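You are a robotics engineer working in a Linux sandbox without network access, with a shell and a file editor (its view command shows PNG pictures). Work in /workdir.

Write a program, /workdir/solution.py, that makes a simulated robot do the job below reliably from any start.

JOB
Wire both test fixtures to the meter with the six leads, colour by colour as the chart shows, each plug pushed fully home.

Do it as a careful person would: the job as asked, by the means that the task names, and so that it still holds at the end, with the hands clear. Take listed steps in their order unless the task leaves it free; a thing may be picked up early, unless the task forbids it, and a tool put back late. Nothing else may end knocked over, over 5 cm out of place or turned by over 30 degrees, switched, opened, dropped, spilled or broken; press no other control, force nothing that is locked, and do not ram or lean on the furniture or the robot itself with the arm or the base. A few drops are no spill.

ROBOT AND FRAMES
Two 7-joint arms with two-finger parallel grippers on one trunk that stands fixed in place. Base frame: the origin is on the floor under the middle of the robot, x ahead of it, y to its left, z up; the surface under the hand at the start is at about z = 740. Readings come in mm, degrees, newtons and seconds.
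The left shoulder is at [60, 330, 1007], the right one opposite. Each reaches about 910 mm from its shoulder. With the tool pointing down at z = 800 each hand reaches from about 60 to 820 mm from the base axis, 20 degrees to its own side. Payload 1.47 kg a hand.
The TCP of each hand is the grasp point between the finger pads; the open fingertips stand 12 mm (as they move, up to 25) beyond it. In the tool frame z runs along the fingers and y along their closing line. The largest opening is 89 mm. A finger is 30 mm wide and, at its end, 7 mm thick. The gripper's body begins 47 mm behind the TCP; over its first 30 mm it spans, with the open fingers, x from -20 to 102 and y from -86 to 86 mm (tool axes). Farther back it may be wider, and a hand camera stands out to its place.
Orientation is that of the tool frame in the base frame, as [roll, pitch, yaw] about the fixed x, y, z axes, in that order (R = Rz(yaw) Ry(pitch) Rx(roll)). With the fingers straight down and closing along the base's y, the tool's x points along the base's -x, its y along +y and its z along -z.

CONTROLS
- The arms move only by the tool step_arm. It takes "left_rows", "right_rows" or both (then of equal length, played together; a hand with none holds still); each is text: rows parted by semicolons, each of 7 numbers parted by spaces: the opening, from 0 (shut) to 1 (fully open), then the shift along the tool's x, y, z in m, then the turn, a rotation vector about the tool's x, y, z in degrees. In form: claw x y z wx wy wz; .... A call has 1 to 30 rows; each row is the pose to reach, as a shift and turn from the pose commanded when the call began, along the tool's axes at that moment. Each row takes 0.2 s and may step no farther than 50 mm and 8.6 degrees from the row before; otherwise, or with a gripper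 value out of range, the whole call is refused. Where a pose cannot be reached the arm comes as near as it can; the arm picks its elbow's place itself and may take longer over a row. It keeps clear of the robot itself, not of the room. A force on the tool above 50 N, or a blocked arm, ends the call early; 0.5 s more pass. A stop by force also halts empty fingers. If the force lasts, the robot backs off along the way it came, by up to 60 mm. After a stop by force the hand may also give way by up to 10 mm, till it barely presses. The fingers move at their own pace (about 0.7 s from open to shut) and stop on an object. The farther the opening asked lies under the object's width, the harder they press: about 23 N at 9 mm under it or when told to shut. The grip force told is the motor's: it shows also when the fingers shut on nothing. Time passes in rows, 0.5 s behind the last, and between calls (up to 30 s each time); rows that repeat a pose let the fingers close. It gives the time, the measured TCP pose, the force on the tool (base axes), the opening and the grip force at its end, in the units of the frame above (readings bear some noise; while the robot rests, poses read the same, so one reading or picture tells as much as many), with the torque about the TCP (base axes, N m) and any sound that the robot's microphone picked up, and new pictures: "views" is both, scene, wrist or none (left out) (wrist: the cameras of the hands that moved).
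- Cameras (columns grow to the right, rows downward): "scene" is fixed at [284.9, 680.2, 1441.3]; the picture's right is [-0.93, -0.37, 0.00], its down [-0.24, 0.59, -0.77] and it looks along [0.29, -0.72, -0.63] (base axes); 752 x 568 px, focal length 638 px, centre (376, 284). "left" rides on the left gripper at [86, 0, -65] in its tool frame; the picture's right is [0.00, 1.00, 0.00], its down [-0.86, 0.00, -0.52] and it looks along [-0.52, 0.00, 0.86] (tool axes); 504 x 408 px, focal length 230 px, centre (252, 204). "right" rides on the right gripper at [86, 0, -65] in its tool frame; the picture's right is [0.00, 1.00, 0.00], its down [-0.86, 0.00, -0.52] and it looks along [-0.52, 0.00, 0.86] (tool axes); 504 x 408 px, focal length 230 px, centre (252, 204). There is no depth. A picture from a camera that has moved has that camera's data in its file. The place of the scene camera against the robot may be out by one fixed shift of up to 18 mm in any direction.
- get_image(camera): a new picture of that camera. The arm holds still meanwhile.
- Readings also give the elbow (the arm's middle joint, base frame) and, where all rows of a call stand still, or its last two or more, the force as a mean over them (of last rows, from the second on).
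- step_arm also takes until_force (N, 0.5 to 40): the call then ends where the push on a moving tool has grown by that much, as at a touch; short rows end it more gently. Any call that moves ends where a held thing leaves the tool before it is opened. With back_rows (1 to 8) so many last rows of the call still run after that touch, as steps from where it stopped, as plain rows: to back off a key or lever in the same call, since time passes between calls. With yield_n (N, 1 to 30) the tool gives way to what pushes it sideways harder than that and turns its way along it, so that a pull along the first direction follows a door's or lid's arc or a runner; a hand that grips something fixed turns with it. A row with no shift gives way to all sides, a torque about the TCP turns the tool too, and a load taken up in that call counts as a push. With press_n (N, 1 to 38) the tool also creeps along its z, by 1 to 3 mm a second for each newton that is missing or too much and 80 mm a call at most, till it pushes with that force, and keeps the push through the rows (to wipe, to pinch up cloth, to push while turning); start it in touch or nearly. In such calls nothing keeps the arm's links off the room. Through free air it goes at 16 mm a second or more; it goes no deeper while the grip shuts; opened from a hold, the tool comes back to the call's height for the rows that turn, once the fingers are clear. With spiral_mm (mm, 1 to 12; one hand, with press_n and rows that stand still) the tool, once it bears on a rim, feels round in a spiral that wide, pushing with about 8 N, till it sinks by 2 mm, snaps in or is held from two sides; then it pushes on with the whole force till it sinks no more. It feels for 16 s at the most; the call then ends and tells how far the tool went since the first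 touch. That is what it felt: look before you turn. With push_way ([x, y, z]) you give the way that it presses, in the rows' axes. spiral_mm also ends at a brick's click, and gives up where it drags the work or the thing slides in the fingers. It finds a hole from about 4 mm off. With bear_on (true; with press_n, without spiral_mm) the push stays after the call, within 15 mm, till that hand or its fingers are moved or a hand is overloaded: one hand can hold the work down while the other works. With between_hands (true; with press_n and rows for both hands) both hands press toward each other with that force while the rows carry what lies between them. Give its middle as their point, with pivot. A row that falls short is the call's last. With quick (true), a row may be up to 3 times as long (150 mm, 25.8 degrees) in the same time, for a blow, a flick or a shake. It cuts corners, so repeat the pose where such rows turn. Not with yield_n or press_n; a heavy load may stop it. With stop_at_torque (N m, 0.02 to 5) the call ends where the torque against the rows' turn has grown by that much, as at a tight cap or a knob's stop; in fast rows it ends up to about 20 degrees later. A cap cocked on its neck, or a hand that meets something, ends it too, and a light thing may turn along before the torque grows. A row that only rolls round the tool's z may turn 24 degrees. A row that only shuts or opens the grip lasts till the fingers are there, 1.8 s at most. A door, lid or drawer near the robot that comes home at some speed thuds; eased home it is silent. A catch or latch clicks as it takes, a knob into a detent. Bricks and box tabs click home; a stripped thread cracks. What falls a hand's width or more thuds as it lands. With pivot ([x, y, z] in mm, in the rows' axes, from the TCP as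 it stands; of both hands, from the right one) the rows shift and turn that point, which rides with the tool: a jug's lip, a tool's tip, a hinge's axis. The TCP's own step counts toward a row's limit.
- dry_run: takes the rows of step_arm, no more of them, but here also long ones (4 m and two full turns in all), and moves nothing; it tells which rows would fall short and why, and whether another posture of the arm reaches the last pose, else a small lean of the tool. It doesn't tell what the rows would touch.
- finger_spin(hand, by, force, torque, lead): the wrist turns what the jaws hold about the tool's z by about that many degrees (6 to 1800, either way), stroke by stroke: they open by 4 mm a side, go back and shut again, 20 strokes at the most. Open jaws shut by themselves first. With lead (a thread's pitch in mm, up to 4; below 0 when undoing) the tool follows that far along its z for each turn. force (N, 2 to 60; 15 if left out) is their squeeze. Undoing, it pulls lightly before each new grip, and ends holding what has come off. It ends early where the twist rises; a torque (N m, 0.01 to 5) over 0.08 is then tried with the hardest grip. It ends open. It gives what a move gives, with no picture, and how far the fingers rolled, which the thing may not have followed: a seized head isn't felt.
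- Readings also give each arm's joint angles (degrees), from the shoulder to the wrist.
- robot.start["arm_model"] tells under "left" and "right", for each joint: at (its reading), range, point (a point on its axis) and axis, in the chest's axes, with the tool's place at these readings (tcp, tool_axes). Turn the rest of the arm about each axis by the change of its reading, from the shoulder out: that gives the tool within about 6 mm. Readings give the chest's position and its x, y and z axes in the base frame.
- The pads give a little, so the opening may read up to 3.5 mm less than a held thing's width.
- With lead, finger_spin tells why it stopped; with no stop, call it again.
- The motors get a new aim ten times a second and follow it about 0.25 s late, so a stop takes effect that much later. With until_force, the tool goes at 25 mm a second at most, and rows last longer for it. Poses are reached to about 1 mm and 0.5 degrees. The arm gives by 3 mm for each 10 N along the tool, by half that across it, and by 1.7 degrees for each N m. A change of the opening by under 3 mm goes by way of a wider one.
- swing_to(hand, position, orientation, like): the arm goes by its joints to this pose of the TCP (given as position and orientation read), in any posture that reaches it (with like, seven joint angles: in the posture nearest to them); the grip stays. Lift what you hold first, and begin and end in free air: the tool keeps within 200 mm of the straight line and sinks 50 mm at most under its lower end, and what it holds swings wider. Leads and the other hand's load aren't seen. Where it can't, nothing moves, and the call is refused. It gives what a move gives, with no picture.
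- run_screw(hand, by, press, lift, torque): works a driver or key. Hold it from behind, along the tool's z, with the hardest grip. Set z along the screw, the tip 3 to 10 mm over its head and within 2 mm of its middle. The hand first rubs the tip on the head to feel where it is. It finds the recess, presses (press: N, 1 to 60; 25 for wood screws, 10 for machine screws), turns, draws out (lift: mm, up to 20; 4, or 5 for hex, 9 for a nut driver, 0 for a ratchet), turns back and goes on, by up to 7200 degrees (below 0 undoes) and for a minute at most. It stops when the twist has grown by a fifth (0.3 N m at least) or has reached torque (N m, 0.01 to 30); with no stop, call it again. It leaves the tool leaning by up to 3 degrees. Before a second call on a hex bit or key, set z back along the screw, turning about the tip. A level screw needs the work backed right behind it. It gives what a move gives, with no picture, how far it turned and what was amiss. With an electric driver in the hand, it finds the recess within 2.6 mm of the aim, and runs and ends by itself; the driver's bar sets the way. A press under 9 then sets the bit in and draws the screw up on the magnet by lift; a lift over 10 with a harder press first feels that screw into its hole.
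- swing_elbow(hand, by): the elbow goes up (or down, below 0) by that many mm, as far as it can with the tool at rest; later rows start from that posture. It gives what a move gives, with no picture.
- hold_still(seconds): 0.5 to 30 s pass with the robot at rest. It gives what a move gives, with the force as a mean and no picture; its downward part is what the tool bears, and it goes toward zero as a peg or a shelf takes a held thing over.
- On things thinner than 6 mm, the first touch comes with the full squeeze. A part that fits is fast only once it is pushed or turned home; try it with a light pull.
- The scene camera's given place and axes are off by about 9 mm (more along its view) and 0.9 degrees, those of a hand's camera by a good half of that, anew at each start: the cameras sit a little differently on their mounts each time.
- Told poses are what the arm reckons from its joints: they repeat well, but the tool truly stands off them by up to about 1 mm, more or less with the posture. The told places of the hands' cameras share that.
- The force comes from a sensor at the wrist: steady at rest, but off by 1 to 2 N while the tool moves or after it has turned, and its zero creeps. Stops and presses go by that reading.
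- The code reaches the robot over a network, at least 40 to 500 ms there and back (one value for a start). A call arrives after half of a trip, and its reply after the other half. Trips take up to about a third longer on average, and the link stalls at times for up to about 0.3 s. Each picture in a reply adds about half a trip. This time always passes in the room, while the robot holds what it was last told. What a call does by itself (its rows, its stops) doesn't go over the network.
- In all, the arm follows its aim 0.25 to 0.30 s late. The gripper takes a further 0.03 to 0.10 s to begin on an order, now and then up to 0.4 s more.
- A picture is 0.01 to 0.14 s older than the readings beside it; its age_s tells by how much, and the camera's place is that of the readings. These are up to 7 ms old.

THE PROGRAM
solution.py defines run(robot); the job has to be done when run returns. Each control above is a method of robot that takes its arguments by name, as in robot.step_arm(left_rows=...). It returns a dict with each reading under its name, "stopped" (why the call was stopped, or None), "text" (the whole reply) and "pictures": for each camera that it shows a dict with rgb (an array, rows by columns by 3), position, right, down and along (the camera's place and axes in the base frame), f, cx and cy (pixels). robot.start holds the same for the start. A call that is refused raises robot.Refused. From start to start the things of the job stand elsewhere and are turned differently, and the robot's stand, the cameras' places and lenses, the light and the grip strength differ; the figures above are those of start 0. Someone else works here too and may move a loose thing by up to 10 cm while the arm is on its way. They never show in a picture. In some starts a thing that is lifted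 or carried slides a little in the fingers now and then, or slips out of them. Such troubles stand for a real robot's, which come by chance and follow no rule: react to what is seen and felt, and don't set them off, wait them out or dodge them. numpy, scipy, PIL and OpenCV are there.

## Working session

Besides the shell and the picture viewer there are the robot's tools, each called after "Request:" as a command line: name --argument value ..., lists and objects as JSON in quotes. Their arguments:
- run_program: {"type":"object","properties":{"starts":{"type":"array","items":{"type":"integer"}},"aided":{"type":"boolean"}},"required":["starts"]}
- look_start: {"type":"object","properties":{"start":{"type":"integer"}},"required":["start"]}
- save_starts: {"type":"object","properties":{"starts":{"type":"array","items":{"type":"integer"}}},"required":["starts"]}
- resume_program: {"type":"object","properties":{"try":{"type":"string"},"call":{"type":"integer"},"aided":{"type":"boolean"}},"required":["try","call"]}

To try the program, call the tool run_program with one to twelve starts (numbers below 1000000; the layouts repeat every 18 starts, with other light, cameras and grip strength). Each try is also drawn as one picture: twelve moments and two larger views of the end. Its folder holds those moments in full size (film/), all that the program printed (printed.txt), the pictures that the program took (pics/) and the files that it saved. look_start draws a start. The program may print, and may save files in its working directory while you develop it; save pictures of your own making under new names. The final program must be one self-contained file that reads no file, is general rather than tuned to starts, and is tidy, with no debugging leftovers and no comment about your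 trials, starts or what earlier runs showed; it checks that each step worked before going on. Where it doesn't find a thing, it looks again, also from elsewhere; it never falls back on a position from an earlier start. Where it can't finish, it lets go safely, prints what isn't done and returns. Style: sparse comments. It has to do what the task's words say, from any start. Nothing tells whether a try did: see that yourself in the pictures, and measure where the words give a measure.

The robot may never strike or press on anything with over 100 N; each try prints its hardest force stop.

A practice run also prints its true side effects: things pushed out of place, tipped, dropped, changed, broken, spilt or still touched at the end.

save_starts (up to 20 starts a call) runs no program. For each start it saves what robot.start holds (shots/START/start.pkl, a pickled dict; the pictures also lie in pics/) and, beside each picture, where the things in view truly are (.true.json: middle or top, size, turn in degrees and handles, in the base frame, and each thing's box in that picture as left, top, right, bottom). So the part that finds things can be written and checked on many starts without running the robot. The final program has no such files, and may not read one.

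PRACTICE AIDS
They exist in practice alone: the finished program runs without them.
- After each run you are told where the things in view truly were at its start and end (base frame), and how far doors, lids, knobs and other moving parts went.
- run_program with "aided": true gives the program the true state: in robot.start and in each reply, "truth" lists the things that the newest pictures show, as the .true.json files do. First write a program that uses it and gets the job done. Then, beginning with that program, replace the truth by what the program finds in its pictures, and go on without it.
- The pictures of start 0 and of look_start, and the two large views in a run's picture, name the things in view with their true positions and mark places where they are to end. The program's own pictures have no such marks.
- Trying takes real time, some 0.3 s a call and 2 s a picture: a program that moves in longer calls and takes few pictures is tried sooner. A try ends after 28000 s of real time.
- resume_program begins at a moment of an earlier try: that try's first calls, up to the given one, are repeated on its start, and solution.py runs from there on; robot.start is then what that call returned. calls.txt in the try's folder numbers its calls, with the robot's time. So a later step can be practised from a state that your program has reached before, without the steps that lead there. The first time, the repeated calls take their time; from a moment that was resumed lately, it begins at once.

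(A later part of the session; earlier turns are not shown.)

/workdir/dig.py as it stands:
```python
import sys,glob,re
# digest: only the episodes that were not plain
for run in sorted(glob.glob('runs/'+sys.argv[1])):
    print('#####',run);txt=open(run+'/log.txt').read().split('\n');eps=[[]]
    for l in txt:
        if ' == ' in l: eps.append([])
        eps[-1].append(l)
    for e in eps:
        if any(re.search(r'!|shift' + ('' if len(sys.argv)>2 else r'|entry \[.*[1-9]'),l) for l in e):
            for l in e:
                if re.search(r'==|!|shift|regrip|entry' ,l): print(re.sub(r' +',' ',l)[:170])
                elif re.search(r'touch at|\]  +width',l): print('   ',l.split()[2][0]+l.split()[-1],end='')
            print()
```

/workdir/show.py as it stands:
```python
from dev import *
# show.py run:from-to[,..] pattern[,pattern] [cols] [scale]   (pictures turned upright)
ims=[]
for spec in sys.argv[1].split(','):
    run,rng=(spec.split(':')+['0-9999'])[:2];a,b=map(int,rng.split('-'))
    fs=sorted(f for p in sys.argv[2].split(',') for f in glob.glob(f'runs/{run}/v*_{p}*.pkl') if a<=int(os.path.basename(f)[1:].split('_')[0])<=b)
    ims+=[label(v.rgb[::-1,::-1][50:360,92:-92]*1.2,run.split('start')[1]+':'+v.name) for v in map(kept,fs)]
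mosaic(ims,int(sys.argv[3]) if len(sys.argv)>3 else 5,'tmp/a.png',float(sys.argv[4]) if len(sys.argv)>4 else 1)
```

Request:
run_program --starts '[36,37,40,46,48,51,52,100,1001,20002]'

```text
start 36: the program ran to its end; ended at 644 s after 342 calls; force stops 0; side effects: none; picture: runs/016_start36/film.png
truly, at the start (base frame, mm): red test lead middle [607.0, 301.0, 743.0]; red plug middle [713.0, 386.0, 746.0], turned -64.0 degrees; red plug middle [740.0, 329.0, 746.0], turned -64.0 degrees; black test lead middle [513.0, -25.0, 743.0]; black plug middle [637.0, 31.0, 746.0], turned -79.0 degrees; black plug middle [649.0, -32.0, 746.0], turned -79.0 degrees; yellow test lead middle [521.0, 108.0, 743.0]; yellow plug middle [619.0, 203.0, 746.0], turned -59.0 degrees; yellow plug middle [651.0, 148.0, 746.0], turned -59.0 degrees; yellow test lead middle [520.0, -122.0, 743.0]; yellow plug middle [653.0, -94.0, 746.0], turned -92.0 degrees; yellow plug middle [651.0, -158.0, 746.0], turned -92.0 degrees; black test lead middle [513.0, -353.0, 743.0]; black plug middle [648.0, -332.0, 746.0], turned -95.0 degrees; black plug middle [642.0, -396.0, 746.0], turned -95.0 degrees; red test lead middle [530.0, -240.0, 743.0]
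truly, at the end (base frame, mm): red test lead middle [588.0, 170.0, 762.0]; red plug middle [718.0, 257.0, 782.0], turned -94.0 degrees; red plug middle [706.0, 77.0, 782.0], turned -93.0 degrees; black test lead middle [586.0, 130.0, 761.0]; black plug middle [716.0, 221.0, 782.0], turned -93.0 degrees; black plug middle [704.0, 41.0, 782.0], turned -93.0 degrees; yellow test lead middle [585.0, 113.0, 761.0]; yellow plug middle [713.0, 185.0, 782.0], turned -93.0 degrees; yellow plug middle [702.0, 5.0, 782.0], turned -93.0 degrees; yellow test lead middle [584.0, -198.0, 757.0]; yellow plug middle [695.0, -138.0, 782.0], turned -93.0 degrees; yellow plug middle [727.0, -236.0, 782.0], turned -93.0 degrees; black test lead middle [607.0, -190.0, 766.0]; black plug middle [697.0, -102.0, 782.0], turned -93.0 degrees; black plug middle [725.0, -272.0, 782.0], turned -93.0 degrees; red test lead middle [595.0, -190.0, 762.0]
All twelve plugs are home.

start 37: the program ran to its end; ended at 567 s after 293 calls; force stops 0; side effects: none; picture: runs/016_start37/film.png
truly, at the start (base frame, mm): red test lead middle [379.0, 215.0, 743.0]; red plug middle [502.0, 274.0, 746.0], turned -78.0 degrees; red plug middle [516.0, 211.0, 746.0], turned -78.0 degrees; black test lead middle [372.0, -5.0, 743.0]; black plug middle [508.0, -19.0, 746.0], turned -110.0 degrees; black plug middle [486.0, -80.0, 746.0], turned -110.0 degrees; yellow test lead middle [338.0, 97.0, 743.0]; yellow plug middle [474.0, 105.0, 746.0], turned -100.0 degrees; yellow plug middle [463.0, 42.0, 746.0], turned -100.0 degrees; yellow test lead middle [403.0, -138.0, 743.0]; yellow plug middle [539.0, -128.0, 746.0], turned -99.0 degrees; yellow plug middle [529.0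, -191.0, 746.0], turned -99.0 degrees; black test lead middle [399.0, -472.0, 743.0]; black plug middle [513.0, -399.0, 746.0], turned -71.0 degrees; black plug middle [534.0, -459.0, 746.0], turned -71.0 degrees; red test lead middle [422.0, -242.0, 743.0]
truly, at the end (base frame, mm): red test lead middle [517.0, 55.0, 763.0]; red plug middle [611.0, 182.0, 782.0], turned -80.0 degrees; red plug middle [595.0, 17.0, 782.0], turned -83.0 degrees; black test lead middle [484.0, 53.0, 760.0]; black plug middle [617.0, 146.0, 782.0], turned -80.0 degrees; black plug middle [599.0, -19.0, 782.0], turned -83.0 degrees; yellow test lead middle [489.0, 25.0, 760.0]; yellow plug middle [624.0, 111.0, 782.0], turned -80.0 degrees; yellow plug middle [603.0, -55.0, 782.0], turned -83.0 degrees; yellow test lead middle [494.0, -235.0, 757.0]; yellow plug middle [621.0, -197.0, 782.0], turned -83.0 degrees; yellow plug middle [622.0, -294.0, 782.0], turned -101.0 degrees; black test lead middle [516.0, -229.0, 769.0]; black plug middle [617.0, -162.0, 782.0], turned -83.0 degrees; black plug middle [616.0, -330.0, 782.0], turned -101.0 degrees; red test lead middle [492.0, -241.0, 762.0]
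All twelve plugs are home.

start 40: the program ran to its end; ended at 1401 s after 683 calls; force stops 1, the hardest at 50 N; side effects: none; picture: runs/016_start40/film.png
truly, at the start (base frame, mm): red test lead middle [433.0, 331.0, 743.0]; red plug middle [567.0, 359.0, 746.0], turned -92.0 degrees; red plug middle [565.0, 295.0, 746.0], turned -92.0 degrees; black test lead middle [425.0, 57.0, 743.0]; black plug middle [561.0, 89.0, 746.0], turned -90.0 degrees; black plug middle [553.0, 29.0, 746.0], turned -87.0 degrees; yellow test lead middle [375.0, 201.0, 743.0]; yellow plug middle [499.0, 256.0, 746.0], turned -79.0 degrees; yellow plug middle [511.0, 193.0, 746.0], turned -79.0 degrees; yellow test lead middle [424.0, -17.0, 743.0]; yellow plug middle [559.0, -18.0, 746.0], turned -101.0 degrees; yellow plug middle [546.0, -82.0, 746.0], turned -108.0 degrees; black test lead middle [410.0, -406.0, 743.0]; black plug middle [511.0, -314.0, 746.0], turned -61.0 degrees; black plug middle [541.0, -370.0, 746.0], turned -61.0 degrees; red test lead middle [374.0, -206.0, 743.0]
truly, at the end (base frame, mm): red test lead middle [502.0, 220.0, 761.0]; red plug middle [634.0, 298.0, 782.0], turned -93.0 degrees; red plug middle [621.0, 130.0, 782.0], turned -95.0 degrees; black test lead middle [500.0, 188.0, 762.0]; black plug middle [631.0, 262.0, 782.0], turned -93.0 degrees; black plug middle [618.0, 94.0, 782.0], turned -95.0 degrees; yellow test lead middle [498.0, 157.0, 759.0]; yellow plug middle [629.0, 226.0, 782.0], turned -93.0 degrees; yellow plug middle [615.0, 58.0, 782.0], turned -95.0 degrees; yellow test lead middle [494.0, -98.0, 758.0]; yellow plug middle [603.0, -85.0, 782.0], turned -95.0 degrees; yellow plug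 middle [620.0, -195.0, 782.0], turned -105.0 degrees; black test lead middle [512.0, -123.0, 769.0]; black plug middle [606.0, -49.0, 782.0], turned -95.0 degrees; black plug middle [611.0, -230.0, 782.0], turned -105.0 degrees; red test lead middle [492.0, -130.0, 760.0]
Not done: red plug at meter B

start 46: the program ran to its end; ended at 828 s after 397 calls; force stops 0; side effects: none; picture: runs/016_start46/film.png
truly, at the start (base frame, mm): red test lead middle [420.0, 307.0, 743.0]; red plug middle [557.0, 315.0, 746.0], turned -100.0 degrees; red plug middle [545.0, 252.0, 746.0], turned -100.0 degrees; black test lead middle [410.0, 45.0, 743.0]; black plug middle [546.0, 62.0, 746.0], turned -97.0 degrees; black plug middle [538.0, -2.0, 746.0], turned -97.0 degrees; yellow test lead middle [311.0, 90.0, 742.0]; yellow plug middle [446.0, 108.0, 746.0], turned -96.0 degrees; yellow plug middle [439.0, 44.0, 746.0], turned -96.0 degrees; yellow test lead middle [411.0, -41.0, 743.0]; yellow plug middle [547.0, -39.0, 746.0], turned -103.0 degrees; yellow plug middle [533.0, -101.0, 746.0], turned -103.0 degrees; black test lead middle [430.0, -395.0, 743.0]; black plug middle [555.0, -366.0, 746.0], turned -94.0 degrees; black plug middle [570.0, -424.0, 746.0], turned -89.0 degrees; red test lead middle [438.0, -314.0, 743.0]
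truly, at the end (base frame, mm): red test lead middle [473.0, 153.0, 761.0]; red plug middle [603.0, 241.0, 782.0], turned -89.0 degrees; red plug middle [592.0, 71.0, 782.0], turned -85.0 degrees; black test lead middle [475.0, 109.0, 761.0]; black plug middle [604.0, 205.0, 782.0], turned -89.0 degrees; black plug middle [595.0, 36.0, 782.0], turned -85.0 degrees; yellow test lead middle [477.0, 92.0, 760.0]; yellow plug middle [605.0, 169.0, 782.0], turned -89.0 degrees; yellow plug middle [598.0, 0.0, 782.0], turned -85.0 degrees; yellow test lead middle [510.0, -242.0, 758.0]; yellow plug middle [610.0, -144.0, 782.0], turned -85.0 degrees; yellow plug middle [609.0, -257.0, 782.0], turned -93.0 degrees; black test lead middle [506.0, -206.0, 768.0]; black plug middle [607.0, -108.0, 782.0], turned -85.0 degrees; black plug middle [608.0, -293.0, 782.0], turned -93.0 degrees; red test lead middle [526.0, -179.0, 770.0]
All twelve plugs are home.

start 48: the program ran to its end; ended at 502 s after 295 calls; force stops 0; side effects: none; picture: runs/016_start48/film.png
truly, at the start (base frame, mm): red test lead middle [432.0, 223.0, 743.0]; red plug middle [551.0, 289.0, 746.0], turned -74.0 degrees; red plug middle [569.0, 228.0, 746.0], turned -74.0 degrees; black test lead middle [438.0, -37.0, 744.0]; black plug middle [558.0, 23.0, 746.0], turned -74.0 degrees; black plug middle [575.0, -39.0, 746.0], turned -81.0 degrees; yellow test lead middle [463.0, 72.0, 743.0]; yellow plug middle [570.0, 156.0, 746.0], turned -65.0 degrees; yellow plug middle [596.0, 98.0, 746.0], turned -65.0 degrees; yellow test lead middle [436.0, -99.0, 743.0]; yellow plug middle [570.0, -94.0, 746.0], turned -93.0 degrees; yellow plug middle [561.0, -154.0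, 746.0], turned -101.0 degrees; black test lead middle [410.0, -437.0, 743.0]; black plug middle [530.0, -371.0, 746.0], turned -75.0 degrees; black plug middle [547.0, -433.0, 746.0], turned -75.0 degrees; red test lead middle [426.0, -283.0, 743.0]
truly, at the end (base frame, mm): red test lead middle [543.0, 118.0, 761.0]; red plug middle [670.0, 205.0, 782.0], turned -92.0 degrees; red plug middle [665.0, 25.0, 782.0], turned -94.0 degrees; black test lead middle [542.0, 76.0, 761.0]; black plug middle [669.0, 169.0, 782.0], turned -92.0 degrees; black plug middle [662.0, -11.0, 782.0], turned -94.0 degrees; yellow test lead middle [541.0, 58.0, 761.0]; yellow plug middle [668.0, 133.0, 782.0], turned -92.0 degrees; yellow test lead middle [523.0, -223.0, 759.0]; yellow plug middle [651.0, -190.0, 782.0], turned -94.0 degrees; yellow plug middle [650.0, -287.0, 782.0], turned -97.0 degrees; black test lead middle [547.0, -223.0, 768.0]; black plug middle [653.0, -155.0, 782.0], turned -93.0 degrees; black plug middle [646.0, -322.0, 782.0], turned -97.0 degrees; red test lead middle [532.0, -230.0, 761.0]; red plug middle [656.0, -119.0, 782.0], turned -93.0 degrees
All twelve plugs are home.

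start 51: the program ran to its end; ended at 570 s after 305 calls; force stops 0; side effects: none; picture: runs/016_start51/film.png
truly, at the start (base frame, mm): red test lead middle [338.0, 383.0, 743.0]; red plug middle [472.0, 405.0, 746.0], turned -94.0 degrees; red plug middle [467.0, 342.0, 746.0], turned -94.0 degrees; black test lead middle [321.0, 96.0, 743.0]; black plug middle [456.0, 115.0, 746.0], turned -96.0 degrees; black plug middle [449.0, 51.0, 746.0], turned -96.0 degrees; yellow test lead middle [346.0, 190.0, 743.0]; yellow plug middle [479.0, 218.0, 746.0], turned -92.0 degrees; yellow plug middle [477.0, 154.0, 746.0], turned -92.0 degrees; yellow test lead middle [401.0, -17.0, 743.0]; yellow plug middle [535.0, 8.0, 746.0], turned -93.0 degrees; yellow plug middle [531.0, -56.0, 746.0], turned -93.0 degrees; black test lead middle [316.0, -273.0, 743.0]; black plug middle [451.0, -255.0, 746.0], turned -96.0 degrees; black plug middle [445.0, -318.0, 746.0], turned -96.0 degrees; red test lead middle [393.0, -161.0, 743.0]
truly, at the end (base frame, mm): red test lead middle [477.0, 200.0, 767.0]; red plug middle [571.0, 313.0, 782.0], turned -79.0 degrees; red plug middle [574.0, 123.0, 782.0], turned -90.0 degrees; black test lead middle [453.0, 171.0, 760.0]; black plug middle [578.0, 278.0, 782.0], turned -79.0 degrees; black plug middle [574.0, 87.0, 782.0], turned -90.0 degrees; yellow test lead middle [457.0, 144.0, 759.0]; yellow plug middle [585.0, 242.0, 782.0], turned -79.0 degrees; yellow plug middle [574.0, 51.0, 782.0], turned -90.0 degrees; yellow test lead middle [443.0, -159.0, 759.0]; yellow plug middle [573.0, -93.0, 782.0], turned -90.0 degrees; yellow plug middle [562.0, -218.0, 782.0], turned -85.0 degrees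; black test lead middle [448.0, -154.0, 759.0]; black plug middle [573.0, -57.0, 782.0], turned -90.0 degrees; black plug middle [565.0, -254.0, 782.0], turned -86.0 degrees; red test lead middle [460.0, -158.0, 763.0]
All twelve plugs are home.

start 52: the program ran to its end; ended at 502 s after 288 calls; force stops 0; side effects: none; picture: runs/016_start52/film.png
truly, at the start (base frame, mm): red test lead middle [464.0, 263.0, 743.0]; red plug middle [598.0, 238.0, 746.0], turned -114.0 degrees; red plug middle [572.0, 180.0, 746.0], turned -114.0 degrees; black test lead middle [466.0, -53.0, 743.0]; black plug middle [600.0, -29.0, 746.0], turned -94.0 degrees; black plug middle [596.0, -93.0, 746.0], turned -94.0 degrees; yellow test lead middle [420.0, 74.0, 743.0]; yellow plug middle [554.0, 100.0, 746.0], turned -92.0 degrees; yellow plug middle [551.0, 36.0, 746.0], turned -92.0 degrees; yellow test lead middle [427.0, -163.0, 743.0]; yellow plug middle [563.0, -158.0, 746.0], turned -102.0 degrees; yellow plug middle [550.0, -221.0, 746.0], turned -102.0 degrees; black test lead middle [452.0, -420.0, 743.0]; black plug middle [588.0, -405.0, 746.0], turned -97.0 degrees; black plug middle [580.0, -469.0, 746.0], turned -97.0 degrees; red test lead middle [426.0, -259.0, 743.0]
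truly, at the end (base frame, mm): red test lead middle [560.0, 43.0, 768.0]; red plug middle [663.0, 150.0, 782.0], turned -74.0 degrees; red plug middle [653.0, -21.0, 782.0], turned -86.0 degrees; black test lead middle [543.0, 7.0, 758.0]; black plug middle [673.0, 116.0, 782.0], turned -74.0 degrees; black plug middle [656.0, -57.0, 782.0], turned -86.0 degrees; yellow test lead middle [548.0, -7.0, 760.0]; yellow plug middle [683.0, 81.0, 782.0], turned -74.0 degrees; yellow plug middle [658.0, -92.0, 782.0], turned -86.0 degrees; yellow test lead middle [538.0, -278.0, 759.0]; yellow plug middle [670.0, -236.0, 782.0], turned -86.0 degrees; yellow plug middle [664.0, -320.0, 782.0], turned -101.0 degrees; black test lead middle [560.0, -256.0, 766.0]; black plug middle [667.0, -200.0, 782.0], turned -85.0 degrees; black plug middle [657.0, -356.0, 782.0], turned -101.0 degrees; red test lead middle [538.0, -269.0, 760.0]
All twelve plugs are home.

start 100: the program ran to its end; ended at 747 s after 362 calls; force stops 0; side effects: none; picture: runs/016_start100/film.png
truly, at the start (base frame, mm): red test lead middle [420.0, 308.0, 743.0]; red plug middle [556.0, 315.0, 746.0], turned -100.0 degrees; red plug middle [545.0, 252.0, 746.0], turned -100.0 degrees; black test lead middle [410.0, 45.0, 743.0]; black plug middle [546.0, 62.0, 746.0], turned -97.0 degrees; black plug middle [538.0, -1.0, 746.0], turned -97.0 degrees; yellow test lead middle [311.0, 90.0, 742.0]; yellow plug middle [446.0, 108.0, 746.0], turned -96.0 degrees; yellow plug middle [439.0, 44.0, 746.0], turned -96.0 degrees; yellow test lead middle [411.0, -41.0, 743.0]; yellow plug middle [547.0, -38.0, 746.0], turned -103.0 degrees; yellow plug middle [533.0, -101.0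, 746.0], turned -103.0 degrees; black test lead middle [431.0, -395.0, 743.0]; black plug middle [555.0, -366.0, 746.0], turned -94.0 degrees; black plug middle [570.0, -424.0, 746.0], turned -89.0 degrees; red test lead middle [438.0, -314.0, 743.0]
truly, at the end (base frame, mm): red test lead middle [473.0, 153.0, 761.0]; red plug middle [603.0, 241.0, 782.0], turned -89.0 degrees; red plug middle [592.0, 72.0, 782.0], turned -85.0 degrees; black test lead middle [475.0, 109.0, 761.0]; black plug middle [604.0, 205.0, 782.0], turned -89.0 degrees; black plug middle [595.0, 36.0, 782.0], turned -85.0 degrees; yellow test lead middle [477.0, 92.0, 760.0]; yellow plug middle [605.0, 169.0, 782.0], turned -89.0 degrees; yellow plug middle [598.0, 0.0, 782.0], turned -85.0 degrees; yellow test lead middle [508.0, -236.0, 756.0]; yellow plug middle [610.0, -144.0, 782.0], turned -85.0 degrees; yellow plug middle [609.0, -257.0, 782.0], turned -93.0 degrees; black test lead middle [484.0, -193.0, 761.0]; black plug middle [607.0, -108.0, 782.0], turned -85.0 degrees; black plug middle [608.0, -293.0, 782.0], turned -93.0 degrees; red test lead middle [491.0, -197.0, 760.0]
All twelve plugs are home.

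start 1001: the program crashed; ended at 1882 s after 901 calls; force stops 1, the hardest at 50 N; side effects: yellow test lead a a is still touched; picture: runs/016_start1001/film.png
truly, at the start (base frame, mm): red test lead middle [510.0, 110.0, 743.0]; red plug middle [623.0, 186.0, 746.0], turned -69.0 degrees; red plug middle [645.0, 126.0, 746.0], turned -69.0 degrees; black test lead middle [510.0, -178.0, 744.0]; black plug middle [616.0, -91.0, 746.0], turned -67.0 degrees; black plug middle [642.0, -149.0, 746.0], turned -67.0 degrees; yellow test lead middle [463.0, 35.0, 743.0]; yellow plug middle [595.0, 28.0, 746.0], turned -104.0 degrees; yellow plug middle [586.0, -32.0, 746.0], turned -107.0 degrees; yellow test lead middle [511.0, -209.0, 744.0]; yellow plug middle [646.0, -224.0, 746.0], turned -110.0 degrees; yellow plug middle [625.0, -284.0, 746.0], turned -106.0 degrees; black test lead middle [439.0, -518.0, 743.0]; black plug middle [569.0, -477.0, 746.0], turned -86.0 degrees; black plug middle [573.0, -541.0, 746.0], turned -86.0 degrees; red test lead middle [521.0, -329.0, 743.0]
truly, at the end (base frame, mm): red test lead middle [628.0, -18.0, 767.0]; red plug middle [705.0, 83.0, 782.0], turned -65.0 degrees; red plug middle [701.0, -85.0, 782.0], turned -89.0 degrees; black test lead middle [588.0, -45.0, 760.0]; black plug middle [721.0, 51.0, 782.0], turned -65.0 degrees; black plug middle [702.0, -121.0, 782.0], turned -89.0 degrees; yellow test lead middle [613.0, -65.0, 775.0]; yellow plug middle [705.0, 3.0, 784.0], turned -89.0 degrees; yellow plug middle [702.0, -157.0, 782.0], turned -89.0 degrees; yellow test lead middle [581.0, -347.0, 758.0]; yellow plug middle [705.0, -301.0, 782.0], turned -89.0 degrees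; yellow plug middle [714.0, -411.0, 782.0], turned -104.0 degrees; black test lead middle [622.0, -304.0, 771.0]; black plug middle [704.0, -265.0, 782.0], turned -89.0 degrees; black plug middle [705.0, -445.0, 782.0], turned -104.0 degrees; red test lead middle [586.0, -348.0, 759.0]
Traceback (most recent call last):
  File "solution.py", line 1592, in run
    Job(robot).run()
    ~~~~~~~~~~~~~~^^
  File "solution.py", line 1579, in run
    self.work()
    ~~~~~~~~~^^
  File "solution.py", line 1571, in work
    self.wire(side)
    ~~~~~~~~~^^^^^^
  File "solution.py", line 1500, in wire
    self.connect(plan, plug, socket)
    ~~~~~~~~~~~~^^^^^^^^^^^^^^^^^^^^
  File "solution.py", line 1464, in connect
    return self.insert(hand, self.gauge(hand, plug.colour), socket)
           ~~~~~~~~~~~^^^^^^^^^^^^^^^^^^^^^^^^^^^^^^^^^^^^^^^^^^^^^
  File "solution.py", line 1415, in insert
    self.carry(hand, held.pose(hole - STANDOFF * ahead, yaw))
    ~~~~~~~~~~^^^^^^^^^^^^^^^^^^^^^^^^^^^^^^^^^^^^^^^^^^^^^^^
  File "solution.py", line 1341, in carry
    if not hand.draw(*lane, goal, force=8, step=22):
           ~~~~~~~~~^^^^^^^^^^^^^^^^^^^^^^^^^^^^^^^
  File "solution.py", line 802, in draw
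    if not self.feel(*poses, force=force, step=step):
           ~~~~~~~~~^^^^^^^^^^^^^^^^^^^^^^^^^^^^^^^^
  File "solution.py", line 794, in feel
    self.send(goals, step, 0, until_force=force)
    ~~~~~~~~~^^^^^^^^^^^^^^^^^^^^^^^^^^^^^^^^^^^
  File "solution.py", line 758, in send
    MOVED(self, poses[first:first + 30][-1], options)  # DEBUG
    ~~~~~^^^^^^^^^^^^^^^^^^^^^^^^^^^^^^^^^^^^^^^^^^^^
  File "solution.py", line 1630, in MOVED
    if DBG["calls"] > LIMIT: raise SystemError("limit")
                             ^^^^^^^^^^^^^^^^^^^^^^^^^^
SystemError: limit

start 20002: the program ran to its end; ended at 965 s after 470 calls; force stops 0; side effects: none; picture: runs/016_start20002/film.png
truly, at the start (base frame, mm): red test lead middle [433.0, 331.0, 743.0]; red plug middle [567.0, 359.0, 746.0], turned -92.0 degrees; red plug middle [565.0, 295.0, 746.0], turned -92.0 degrees; black test lead middle [425.0, 57.0, 743.0]; black plug middle [561.0, 89.0, 746.0], turned -90.0 degrees; black plug middle [553.0, 29.0, 746.0], turned -87.0 degrees; yellow test lead middle [375.0, 201.0, 743.0]; yellow plug middle [499.0, 256.0, 746.0], turned -79.0 degrees; yellow plug middle [511.0, 193.0, 746.0], turned -79.0 degrees; yellow test lead middle [424.0, -17.0, 743.0]; yellow plug middle [559.0, -18.0, 746.0], turned -101.0 degrees; yellow plug middle [546.0, -82.0, 746.0], turned -108.0 degrees; black test lead middle [410.0, -406.0, 743.0]; black plug middle [510.0, -314.0, 746.0], turned -61.0 degrees; black plug middle [541.0, -370.0, 746.0], turned -61.0 degrees; red test lead middle [374.0, -206.0, 743.0]
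truly, at the end (base frame, mm): red test lead middle [502.0, 221.0, 760.0]; red plug middle [634.0, 298.0, 782.0], turned -93.0 degrees; red plug middle [621.0, 130.0, 782.0], turned -95.0 degrees; black test lead middle [542.0, 117.0, 774.0]; black plug middle [631.0, 262.0, 782.0], turned -93.0 degrees; black plug middle [618.0, 94.0, 782.0], turned -95.0 degrees; yellow test lead middle [498.0, 153.0, 758.0]; yellow plug middle [629.0, 226.0, 782.0], turned -93.0 degrees; yellow plug middle [615.0, 58.0, 782.0], turned -95.0 degrees; yellow test lead middle [521.0, -69.0, 761.0]; yellow plug middle [603.0, -85.0, 782.0], turned -95.0 degrees; yellow plug middle [619.0, -196.0, 782.0], turned -105.0 degrees; black test lead middle [525.0, -113.0, 770.0]; black plug middle [606.0, -50.0, 782.0], turned -95.0 degrees; black plug middle [610.0, -231.0, 782.0], turned -105.0 degrees; red test lead middle [515.0, -89.0, 771.0]
All twelve plugs are home.
```

```bash
cd /workdir; python3 dig.py '016_start1001' x | cut -c1-190 | head -150
```

```text
##### runs/016_start1001
[127 214] == black plug at meter B [ 588.8 -466.5 746.2] -65.0
[129 219] right tilt 6 skew 0 room -1.0 entry [3. 0.]
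    t1.4    t1.3    w12.8[149 258] !move left [542.2 -73.2 961.2] 0 0 err 3.2 0.0 [-0.2 0.3 0. ] None [2.8, 50.3, 69.0, 66.2, -45.4, 90.1, -118.4]

[216 382] == yellow plug at fixture A3 [625. 39. 747.5] 0.0
[218 388] left tilt 14 skew 0 room 1.0 entry [0. 0.]
    t0.2    w12.8[226 404] !jerk after 89 [-1. 2.6 -0.9]
[227 405] !jerk after 1 [-1.3 3.3 -0.2]
[227 405] !caught [698.9 1.2 784.4] [-1.3 3.3 -0.2]
[227 405] !SETBACK the lead is caught

[265 489] == yellow plug at fixture A3 [622.2 25. 747.5] 65.0
[265 489] shift: right hold 65 behind, skew 0 tilt 1 room 0.0, by [-32.3 3.5 0. ] yaw -117 turn 15
    t1.2    w2.5
[294 555] == yellow plug at fixture A3 [579.2 32.5 747.5] 80.0
[296 562] left tilt 14 skew 0 room 5.7 entry [0. 0.]
    t0.0    w12.8[304 580] !jerk after 125 [-1.1 0.9 2. ]
[305 581] !jerk after 1 [0. 0. 0.1]
[305 581] !caught [698.3 0.2 784.5] [0. 0. 0.1]
[305 581] !SETBACK the lead is caught

[324 626] == yellow plug at fixture A3 [579.2 34.2 747.5] 95.0
[324 626] shift: left hold 0 behind, skew 0 tilt 1 room 13.7, by [42.6 25. 0. ] yaw 95 turn -12
    t0.0    w12.8
[347 674] == yellow plug at fixture A3 [624. 56.5 747.5] 80.0
[347 674] shift: left hold 0 behind, skew 0 tilt 1 room 19.9, by [-42.5 -25. 0. ] yaw 80 turn 13
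    t0.1    w12.5[369 724] !move left [542.8 -72.9 961.2] 0 0 err 3.8 -0.1 [ 0.6 -1. 0.8] None [5.8, 44.6, 58.6, 68.1, -36.6, 85.6, -121.8]

[371 725] == yellow plug at fixture A3 [581. 30.3 747.5] 100.0
[373 732] left tilt 14 skew 0 room 4.3 entry [0. 0.]
    t0.1    w12.8[381 750] !move left [697.3 -0.9 781.1] 25 14 err 4.6 -0.1 [ 0.4 -0.7 0.8] stopped in row 18 (left hand): the force on the tool passed its limit at 50 N (the readings are
[381 750] !jerk after 122 [ 0.4 -0.7 0.8]
[382 752] !jerk after 1 [-0.2 0.8 0.3]
[382 752] !caught [698.7 0.3 785.8] [-0.2 0.8 0.3]
[382 752] !SETBACK the lead is caught

[420 831] == yellow plug at fixture A3 [582. 32.2 747.5] 100.0
[420 831] shift: left hold 70 behind, skew 0 tilt 1 room 16.3, by [-33.5 5.5 0. ] yaw 98 turn 14
    t0.0    w2.8
[444 883] == yellow plug at fixture A3 [556. 40.2 747.5] 105.0
[446 890] left tilt 14 skew 0 room -1.0 entry [6. 0.]
    t0.2    t0.1    w12.8[458 913] !jerk after 149 [-0.4 0.9 1.7]
[462 916] !move left [702. 2. 781.4] 25 14 err 0.8 -0.6 [-9.6 10.4 -0.2] None [9.4, 61.8, 39.7, 61.8, -52.2, 64.1, -103.1]
[463 917] !probe [-6.1 -3.2 -0.1] [-1.1 2.3 0.8] tilt 14 [-1.1 -0.9 0. ]
[466 920] !move left [702.3 2.1 783.2] 25 14 err 6.3 -1.4 [-12.4 4.2 0.9] None [9.1, 61.0, 39.7, 63.4, -52.3, 63.3, -103.1]
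[466 920] !SETBACK the arm fell short

[485 966] == yellow plug at fixture A3 [556. 46.8 747.5] 115.0
[485 966] shift: left hold 45 behind, skew 0 tilt 1 room -1.0, by [35.1 14.1 0. ] yaw 96 turn -15
    t7.6[489 979] !SETBACK the fingers came down on something

[516 1037] == yellow plug at fixture A3 [557.2 52.2 747.5] 115.0
[518 1044] left tilt 14 skew 0 room 18.2 entry [0. 0.]
    t-0.0    w12.8[526 1062] !jerk after 155 [-0.4 1. 0.1]
[527 1064] !jerk after 1 [-2.7 4.2 1.2]
[527 1064] !caught [701. 1.4 784.8] [-2.7 4.2 1.2]
[527 1064] !SETBACK the lead is caught
[530 1066] !jerk after 3 [ 0.1 0.2 -0.3]

[547 1114] == yellow plug at fixture A3 [559.2 52. 747.5] 125.0
[547 1114] shift: left hold 85 behind, skew 0 tilt 1 room 7.3, by [-93.6 -16.5 0. ] yaw 112 turn 0
    t-0.2    w2.8[556 1134] !jerk after 75 [ 2.7 0.7 -0.1]
[557 1135] !jerk after 2 [ 3.3 0.7 -0.5]

[573 1170] == yellow plug at fixture A3 [475. 21. 747.5] 165.0
[575 1178] left tilt 14 skew 0 room 16.7 entry [0. 0.]
    t0.1    w12.5[583 1199] !jerk after 222 [ 0.6 -0.9 1.2]
[584 1200] !jerk after 0 [-0.8 2. 0.5]
[584 1200] !caught [698.2 0. 784.6] [-0.8 2. 0.5]
[584 1200] !SETBACK the lead is caught
[595 1236] !move left [ 380. 400. 1031.2] 30 0 err 3.1 0.1 [ 0.9 -1. 1.2] None [-34.6, -32.4, 17.0, 130.6, 9.4, 80.3, -171.6]

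[603 1251] == yellow plug at fixture A3 [486. 19. 747.5] -175.0
[603 1251] shift: left hold 95 behind, skew 0 tilt 1 room 4.1, by [-115. -199.2 0. ] yaw 138 turn 0
    t-0.1    w2.8[612 1270] !jerk after 65 [2.9 1. 0.1]
[613 1272] !jerk after 1 [ 2.4 1.2 -0.2]
[618 1280] !snagged [528.7 -71.7 824.5] [ 3.3 0.8 -1.8]

[631 1311] == yellow plug at fixture A3 [488.2 -32.8 747.5] -165.0
[635 1324] right tilt 14 skew 0 room -1.0 entry [-30. -0.]
    t1.5    t1.3    w13.2[646 1345] !SETBACK the plug sits badly in the fingers

[664 1384] == yellow plug at fixture A3 [441.2 -37.8 747.5] -160.0
[668 1397] right tilt 14 skew 0 room 15.9 entry [0. 0.]
    t1.3    w13.2[681 1424] !probe [-4. -3.1 -0.3] [ 2.2 4.1 -0.8] tilt 14 [1.3 1.1 0. ]
[685 1428] !probe [-0.4 -3.2 1.4] [-0.6 1.4 -1.8] tilt 14 [1.9 1.5 0. ]
[686 1429] !move right [701.3 -1.2 782.7] 25 13 err 3.1 -0.1 [ 1.1 5.2 -0.9] None [-9.3, 73.5, 70.3, 69.7, -75.0, 66.7, -147.1]
[689 1432] !probe [-5.9 -3.5 -1. ] [ 1. 2.4 -0.5] tilt 14 [1.9 1.5 0. ]
[690 1433] !SETBACK the pin did not find the hole

[712 1492] == yellow plug at fixture A3 [458. -38. 747.5] -150.0
[712 1492] shift: right hold 90 behind, skew 0 tilt 1 room 3.3, by [-115. -199.2 0. ] yaw -186 turn 0
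    t1.2    w2.8[723 1518] !jerk after 61 [2.5 1.2 0.1]
[724 1519] !jerk after 1 [3.6 1.6 0.1]

[742 1558] == yellow plug at fixture A3 [447.5 -69.8 747.5] -155.0
[746 1572] right tilt 14 skew 0 room 18.4 entry [0. 0.]
    t1.2    w12.8[759 1600] !probe [8.1 2.6 0.4] [-0.9 -0.5 -0.1] tilt 14 [2.8 2.1 0. ]
[764 1605] !push again [-20.7 -8.2 0. ] [ 0.2 -0.1 0.1] 
[770 1618] !check yellow score 0.01 out None
[772 1620] !check yellow score 0.01 out None

[793 1659] == yellow plug at fixture A3 [749.4 -92.9 747.5] -38.316339188018816
[793 1659] shift: left hold 215 behind, skew 0 tilt 1 room 2.9, by [ -70. -121.2 0. ] yaw 49 turn 0
    t0.0    w2.8[802 1678] !jerk after 133 [2.8 0.9 0.4]
[807 1686] !snagged [ 503. -176.7 809.1] [ 2.4 0.9 -0.6]
[809 1692] !snagged [ 532.4 -165.1 885.5] [ 3. 0.9 -2.5]

[822 1718] == yellow plug at fixture A3 [586. -34. 747.5] 15.0
[822 1718] shift: left hold 125 behind, skew 0 tilt 1 room 8.6, by [ -90. -107.2 0. ] yaw 41 turn 0
    t3.5[826 1729] !SETBACK the fingers came down on something

[840 1761] == yellow plug at fixture A3 [584.8 -34.8 747.5] 10.0
[842 1765] left tilt 14 skew 0 room -1.0 entry [ -0. -21.]
    t10.9[846 1773] !SETBACK the fingers came down on something

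[860 1805] == yellow plug at fixture A3 [590.5 -22.8 747.5] -5.0
[862 1809] left tilt 14 skew 0 room -1.0 entry [ -0. -18.]
    t0.7    w13.2[871 1821] !SETBACK the plug sits badly in the fingers
[885 1854] !move left [543.6 -72.4 961.2] 0 0 err 4.4 -0.1 [ 0.2 0.4 -0.3] None [6.3, 45.4, 58.5, 67.6, -37.7, 86.0, -121.6]
```

```bash
cd /workdir && python3 dig.py '016_start40' x | cut -c1-170 | grep -v '^$' | head -130
```

```text
##### runs/016_start40
[71 118] == yellow plug at fixture B1 [539.8 -80.8 745.8] -20.0
[73 123] right tilt 6 skew 0 room 21.0 entry [0. 0.]
    t1.4    w12.8[85 146] !probe [ 2.4 -0. -0.4] [0.1 0. 0.5] tilt 6 [-0.9 -0.1 0. ]
[94 157] == yellow plug at meter B [571. -14.8 745.8] -10.0
[94 157] shift: right hold 205 behind, skew 0 tilt 1 room 9.7, by [ 16.5 -93.6 0. ] yaw -93 turn 0
    t1.5    w2.0
[113 195] == yellow plug at meter B [535.8 -18. 745.8] 30.0
[115 200] right tilt 6 skew 0 room -1.0 entry [ -0. -27.]
    t10.7[119 208] !SETBACK the fingers came down on something
[166 302] == yellow plug at meter B [541. -15.8 745.8] 30.0
[166 302] shift: left hold 180 behind, skew 0 tilt 1 room 4.2, by [ -8.7 -49.2 0. ] yaw 61 turn 0
    t-0.6    w2.5
[190 351] == yellow plug at meter B [510.3 -41.5 745.8] 30.0
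[192 355] right tilt 6 skew 0 room -1.0 entry [-21. -27.]
    t1.4    t1.5    w0.0[201 370] !SETBACK the fingers shut on nothing
[209 391] !box meter [ 1.1 0. -0. ] 0.1
[211 393] == yellow plug at meter B [465.2 61. 745.8] 85.0
[215 403] left tilt 6 skew 0 room -1.0 entry [21. -0.]
    t-0.5    t-0.4    w12.8[226 418] !SETBACK the plug sits badly in the fingers
[236 442] !box B [1.3 0.7 0. ] -0.6
[238 444] !box meter [-2. -0.2 -0. ] 0.1
[240 447] == yellow plug at meter B [467. 75.2 745.8] 85.0
[240 447] shift: right hold 75 behind, skew 0 tilt 1 room 3.5, by [-29. -9. 0.] yaw -102 turn 15
[244 458] !SETBACK the table was not felt
[249 473] !box B [-0.9 -0.9 0. ] 0.6
[251 476] !box meter [ 1.2 0.1 -0. ] -0.1
[293 554] == black plug at meter A [581.2 7. 748.2] 30.0
[293 554] shift: left hold 115 behind, skew 0 tilt 1 room -1.0, by [-49.2 8.7 0. ] yaw 39 turn 0
    t-0.5    w2.8[302 573] !jerk after 10 [ 3.1 1.2 -0.2]
[303 574] !jerk after 1 [2.7 0.6 0.3]
[312 593] !box meter [ 1.6 -0.1 -0. ] 0.0
[314 595] == black plug at meter A [581.8 14. 748.2] 40.0
[314 595] shift: left hold 150 behind, skew 0 tilt 1 room -1.0, by [-56.3 32.5 0. ] yaw 37 turn 0
    t5.4[318 608] !SETBACK the fingers came down on something
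[327 626] == black plug at meter A [581.8 14.8 748.2] 40.0
[327 626] shift: left hold 50 behind, skew 0 tilt 1 room -1.0, by [-69.2 61.8 0. ] yaw 28 turn 35
    t-0.5    w2.8[336 644] !jerk after 4 [ 1.8 -0.5 -0.6]
[337 646] !jerk after 4 [ 2.2 -0.8 -0.7]
[348 666] == black plug at meter A [589. -1.2 748.2] 30.0
[348 666] shift: left hold 80 behind, skew 0 tilt 1 room -1.0, by [-93.6 16.5 0. ] yaw 26 turn 0
    t2.8[352 679] !SETBACK the fingers came down on something
[362 698] == black plug at meter A [586.5 -3. 748.2] 30.0
[362 698] shift: left hold 175 behind, skew 0 tilt 1 room -1.0, by [-49.2 8.7 0. ] yaw 19 turn 0
    t2.7[366 710] !SETBACK the fingers came down on something
[432 835] == black plug at meter A [586.8 -1.8 748.2] 30.0
[432 835] shift: left hold 115 behind, skew 0 tilt 1 room -1.0, by [-49.2 8.7 0. ] yaw 31 turn 0
    t2.8[436 848] !SETBACK the fingers came down on something
[445 866] == black plug at meter A [588. -1.2 748.2] 30.0
[445 866] shift: right hold 50 behind, skew 0 tilt 6 room -1.0, by [-54.9 -0.6 0. ] yaw 26 turn 16
[447 875] !move right [453. -98.4 959.5] 0 0 err 10.9 -0.8 [-0.8 0.5 0.1] None [-52.1, 41.9, 101.3, 114.7, -42.9, 80.3, -116.2]
[452 884] !SETBACK the table was not felt
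[463 906] == black plug at meter A [587.2 -2. 748.2] 30.0
[463 906] shift: left hold 145 behind, skew 0 tilt 1 room -1.0, by [-49.8 41.8 0. ] yaw 37 turn 0
    t5.6[467 920] !SETBACK the fingers came down on something
[476 938] == black plug at meter A [588. -2. 748.2] 30.0
[476 938] shift: left hold 85 behind, skew 0 tilt 1 room -1.0, by [-123.1 21.7 0. ] yaw 30 turn 0
    t2.8[480 950] !SETBACK the fingers came down on something
[489 967] == black plug at fixture A2 [543.5 75.2 748.2] 35.0
[491 973] left tilt 6 skew 0 room -1.0 entry [-39. 0.]
    t-0.8    t-0.1    w13.2[507 1011] !probe [ 2.2 0. -0.3] [-1.1 0.4 1.1] tilt 6 [-1. -0. 0.]
[522 1033] !box B [0.1 1.1 0. ] -0.3
[524 1037] !box meter [-2.5 -0.1 -0. ] -0.0
[524 1037] !check red score 0.46 out 3.499999824652755
[533 1065] !push again [-11.9 2.5 -3.4] [-0.8 0.4 -0.1] 
[539 1079] == black plug at meter A [594.8 -14.5 748.2] 40.0
[539 1079] shift: left hold 145 behind, skew 0 tilt 1 room 8.2, by [-109.3 130.2 0. ] yaw 98 turn 0
    t2.5[543 1091] !SETBACK the fingers came down on something
[550 1108] !box meter [2.4 0.4 0. ] -0.1
[552 1110] == black plug at meter A [594.8 -17.8 748.2] 35.0
[552 1110] shift: left hold 175 behind, skew 0 tilt 1 room 31.8, by [-70. 121.2 0. ] yaw 96 turn 0
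    t-0.5    w2.0
[572 1153] == black plug at meter A [502.5 -41. 748.2] -55.0
[572 1153] shift: left hold 80 behind, skew 0 tilt 1 room 13.5, by [-95.3 55. 0. ] yaw -62 turn 0
    t-0.5    w2.5
[591 1191] == black plug at meter A [411.2 22.7 748.2] -50.0
[593 1196] left tilt 6 skew 0 room 18.8 entry [0. 0.]
    t-0.6    w12.8[616 1239] !box B [-0.7 0.9 0. ] -0.2
[618 1242] !box meter [-2.9 -1. -0. ] 0.2
[618 1242] !check red score 0.50 out 2.498077260849714
[627 1270] !push again [-11.4 2.5 -3.7] [-1.6 0.7 0.5] 
[635 1287] !box meter [ 3.4 1.3 -0. ] -0.1
[639 1295] !box B [-0. 2. 0.] -0.1
[641 1298] !box meter [-2.3 -0.6 -0. ] 0.0
[641 1298] !check red score 0.50 out 2.9995907892435807
[650 1326] !push again [-12.5 1. -3.3] [-3.2 -0.7 1.2] 
[658 1343] !box meter [ 2. 0.5 -0. ] -0.1
[662 1351] !box B [-0.3 -1.6 0. ] -0.2
[664 1354] !box meter [-2.4 -0.4 -0. ] 0.2
[664 1354] !check red score 0.49 out 2.498261303034891
[673 1381] !push again [-12.2 1. -4.5] [-1.5 -0.1 0.2] 
```

```bash
cd /workdir && grep "^24[2-5] \|^45[0-3] " runs/016_start40/joints.txt; grep "fit\|limit" runs/016_start40/log.txt | cut -c1-250; grep -A3 "box meter" runs/016_start40/log.txt | grep -v '^--' | awk '{printf "%s ", ($3~/box/)? "\n"$1" "$5$6$7$8 : $4" "$6" "substr($8,1,4)}'; grep -B9 -A2 "push.*snap" runs/016_start40/log.txt | grep -A12 "red plug at meter B" | head -30; python3 show.py 016_start40:370-385,016_start40:520-525,016_start40:616-620,016_start40:660-665 check 4 1.3
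```

```text
242 454 r 456 -2 793 -102 1 | -10 34 55 115 -36 51 -14 | 1
243 456 r 455 -2 755 -102 1 | -7 37 50 115 -40 48 -12 | 1
244 458 r 456 -3 735 -102 1 | -5 39 48 115 -42 46 -10 | 0
450 880 r 541 -27 793 26 6 | -26 57 73 106 -65 64 -135 | 1
451 882 r 541 -27 757 26 6 | -25 60 70 106 -69 60 -133 | 0
452 884 r 542 -28 736 26 6 | -24 62 68 106 -71 59 -132 | 1
[8 18]   fit [4, 3, 2, 0] [-0.3 -1.6  4.9  0.4  0.6 -0.1] [([621.9,  20.9, 784.4,  -5.1]), ([643.7, 262.4, 784.4,  -3.4])] 0.10
[16 27]   fit [6, 3, 5, 3, 6, 2, 6, 3, 1, 3, 2, 3] [ 0.9 -1.6  6.2  0.5  0.6 -0.2] [([622.7,  22. , 783.6,  -4.8]), ([642.6, 262.4, 783.6,  -3.6])] 0.21
[23 39]   fit [2, 3, 4, 3] [-0.   1.3 -1.2 -0.2  0.   0.1] [([614. ,  27.4, 780.4,  -4.1]), ([ 615.2, -227.7,  780.4,  -14.1])] 0.05
[31 48]   fit [3, 3, 6, 3, 4, 1, 6, 2, 1, 3, 2, 3] [-2.3  4.9  3.8 -0.1 -0.5  0.5] [([621. ,  21.7, 781.2,  -4.9]), ([ 618.7, -232.9,  781.2,  -14.8])] 0.18

[111 [-0.3-0.4-0.] red 0.42 -0.5 black 0.04 None yellow 0.00 None 
[126 [-0.4-0.3-0.] red 0.43 -0.5 black 0.04 None yellow 0.01 None 
[188 [0.-0.1-0. red 0.45 -0.5 black 0.43 -1.9 yellow 0.00 None 
[209 [1.10.-0. red 0.49 -0.4 black 0.44 -1.4 yellow 0.01 None 
[238 [-2.-0.2-0.] red 0.49 -0.5 black 0.43 -1.4 yellow 0.00 None 
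[251 [1.20.1-0. red 0.49 0.0 black 0.41 -2.0 yellow 0.01 None 
[312 [1.6-0.1-0. red 0.00 None black 0.04 None yellow 0.01 None 
[325 [0.0.4-0. red 0.00 None black 0.04 None yellow 0.01 None 
[346 [-0.20.4-0.] red 0.00 None black 0.05 None yellow 0.01 None 
[360 [0.30.3-0. red 0.00 None black 0.05 None yellow 0.01 None 
[373 [-0.0.4-0.] red 0.00 None black 0.04 None yellow 0.01 None 
[443 [-0.20.40.] red 0.47 -0.4 black 0.05 None yellow 0.59 1.03 
[461 [-0.0.40.] red 0.48 1.15 black 0.04 None yellow 0.60 1.03 
[474 [-0.20.90.] red 0.47 -0.5 black 0.04 None yellow 0.59 2.12 
[487 [0.0.40.] red 0.48 -0.4 black 0.04 None yellow 0.59 1.03 
[518 [0.10.70.] red 0.48 -0.5 black 0.04 None yellow 0.61 -0.5 
[524 [-2.5-0.1-0.] red 0.46 3.49 black 0.39 -1.4 yellow 0.56 0.0 
[550 [2.40.40.] red 0.49 0.0 black 0.04 None yellow 0.60 0.0 
[569 [-0.40.50.] red 0.48 -2.8 black 0.04 None yellow 0.60 0.49 
[589 [0.10.-0. red 0.48 0.0 black 0.04 None yellow 0.60 0.0 
[612 [0.30.2-0. red 0.49 -0.5 black 0.49 -1.4 yellow 0.59 -2.8 
[618 [-2.9-1.-0.] red 0.50 2.49 black 0.43 -1.5 yellow 0.53 -0.0 
[635 [3.41.3-0. red 0.47 0.0 black 0.50 -0.9 yellow 0.59 0.0 
[641 [-2.3-0.6-0.] red 0.50 2.99 black 0.44 -1.4 yellow 0.55 0.49 
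[658 [2.0.5-0. red 0.48 -0.4 black 0.51 -0.9 yellow 0.60 -0.4 
[664 [-2.4-0.4-0.] red 0.49 2.49 black 0.43 -1.4 yellow 0.53 -0.0 
```

View /workdir/tmp/a.png

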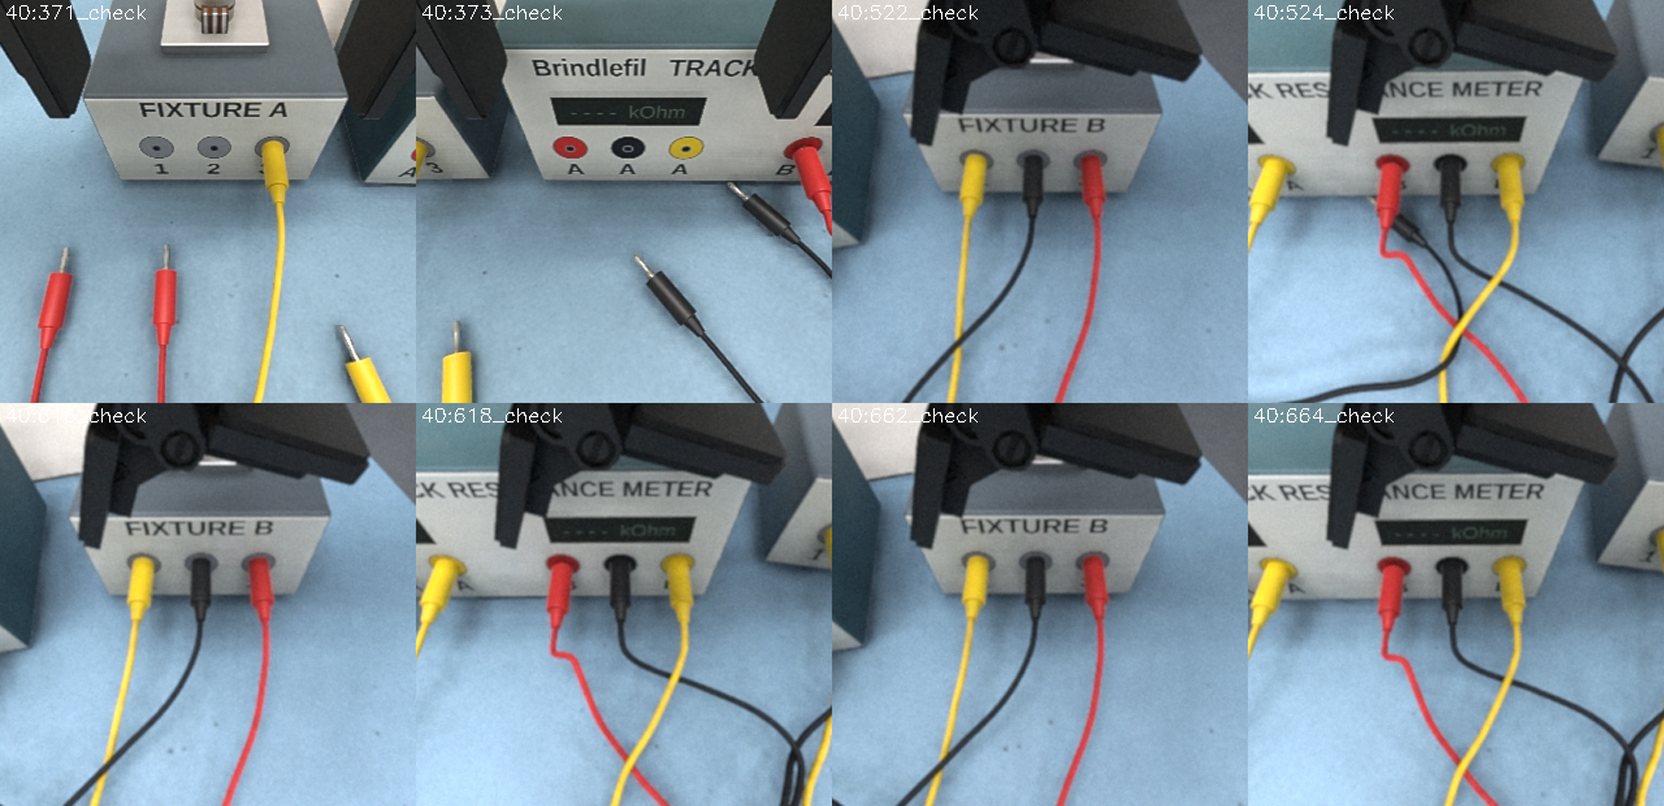

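```bash
cd /workdir && grep -n "force\|stopped" runs/016_start40/log.txt runs/016_start40/printed.txt runs/016_start40/calls.txt| cut -c1-300; awk '$1>=238 && $1<=250' runs/016_start40/joints.txt;  python3 show.py 016_start40:190-251 check,fail,hover,over 6 1
```

```text
239 447 r 433 -143 960 0 -8 | -60 44 105 115 -36 86 -123 | 1
241 453 r 455 -2 794 -102 1 | -10 33 55 115 -36 52 -14 | 1
242 454 r 456 -2 793 -102 1 | -10 34 55 115 -36 51 -14 | 1
243 456 r 455 -2 755 -102 1 | -7 37 50 115 -40 48 -12 | 1
244 458 r 456 -3 735 -102 1 | -5 39 48 115 -42 46 -10 | 0
246 467 r 456 -3 940 -102 1 | -19 20 67 106 -21 68 -24 | 0
247 471 r 451 -99 959 0 0 | -56 38 103 116 -37 77 -121 | 1
248 473 r 582 -222 843 -16 0 | -49 46 74 107 -49 67 -121 | 1
250 476 r 575 -47 842 -4 0 | -20 52 69 92 -50 72 -117 | 1
```

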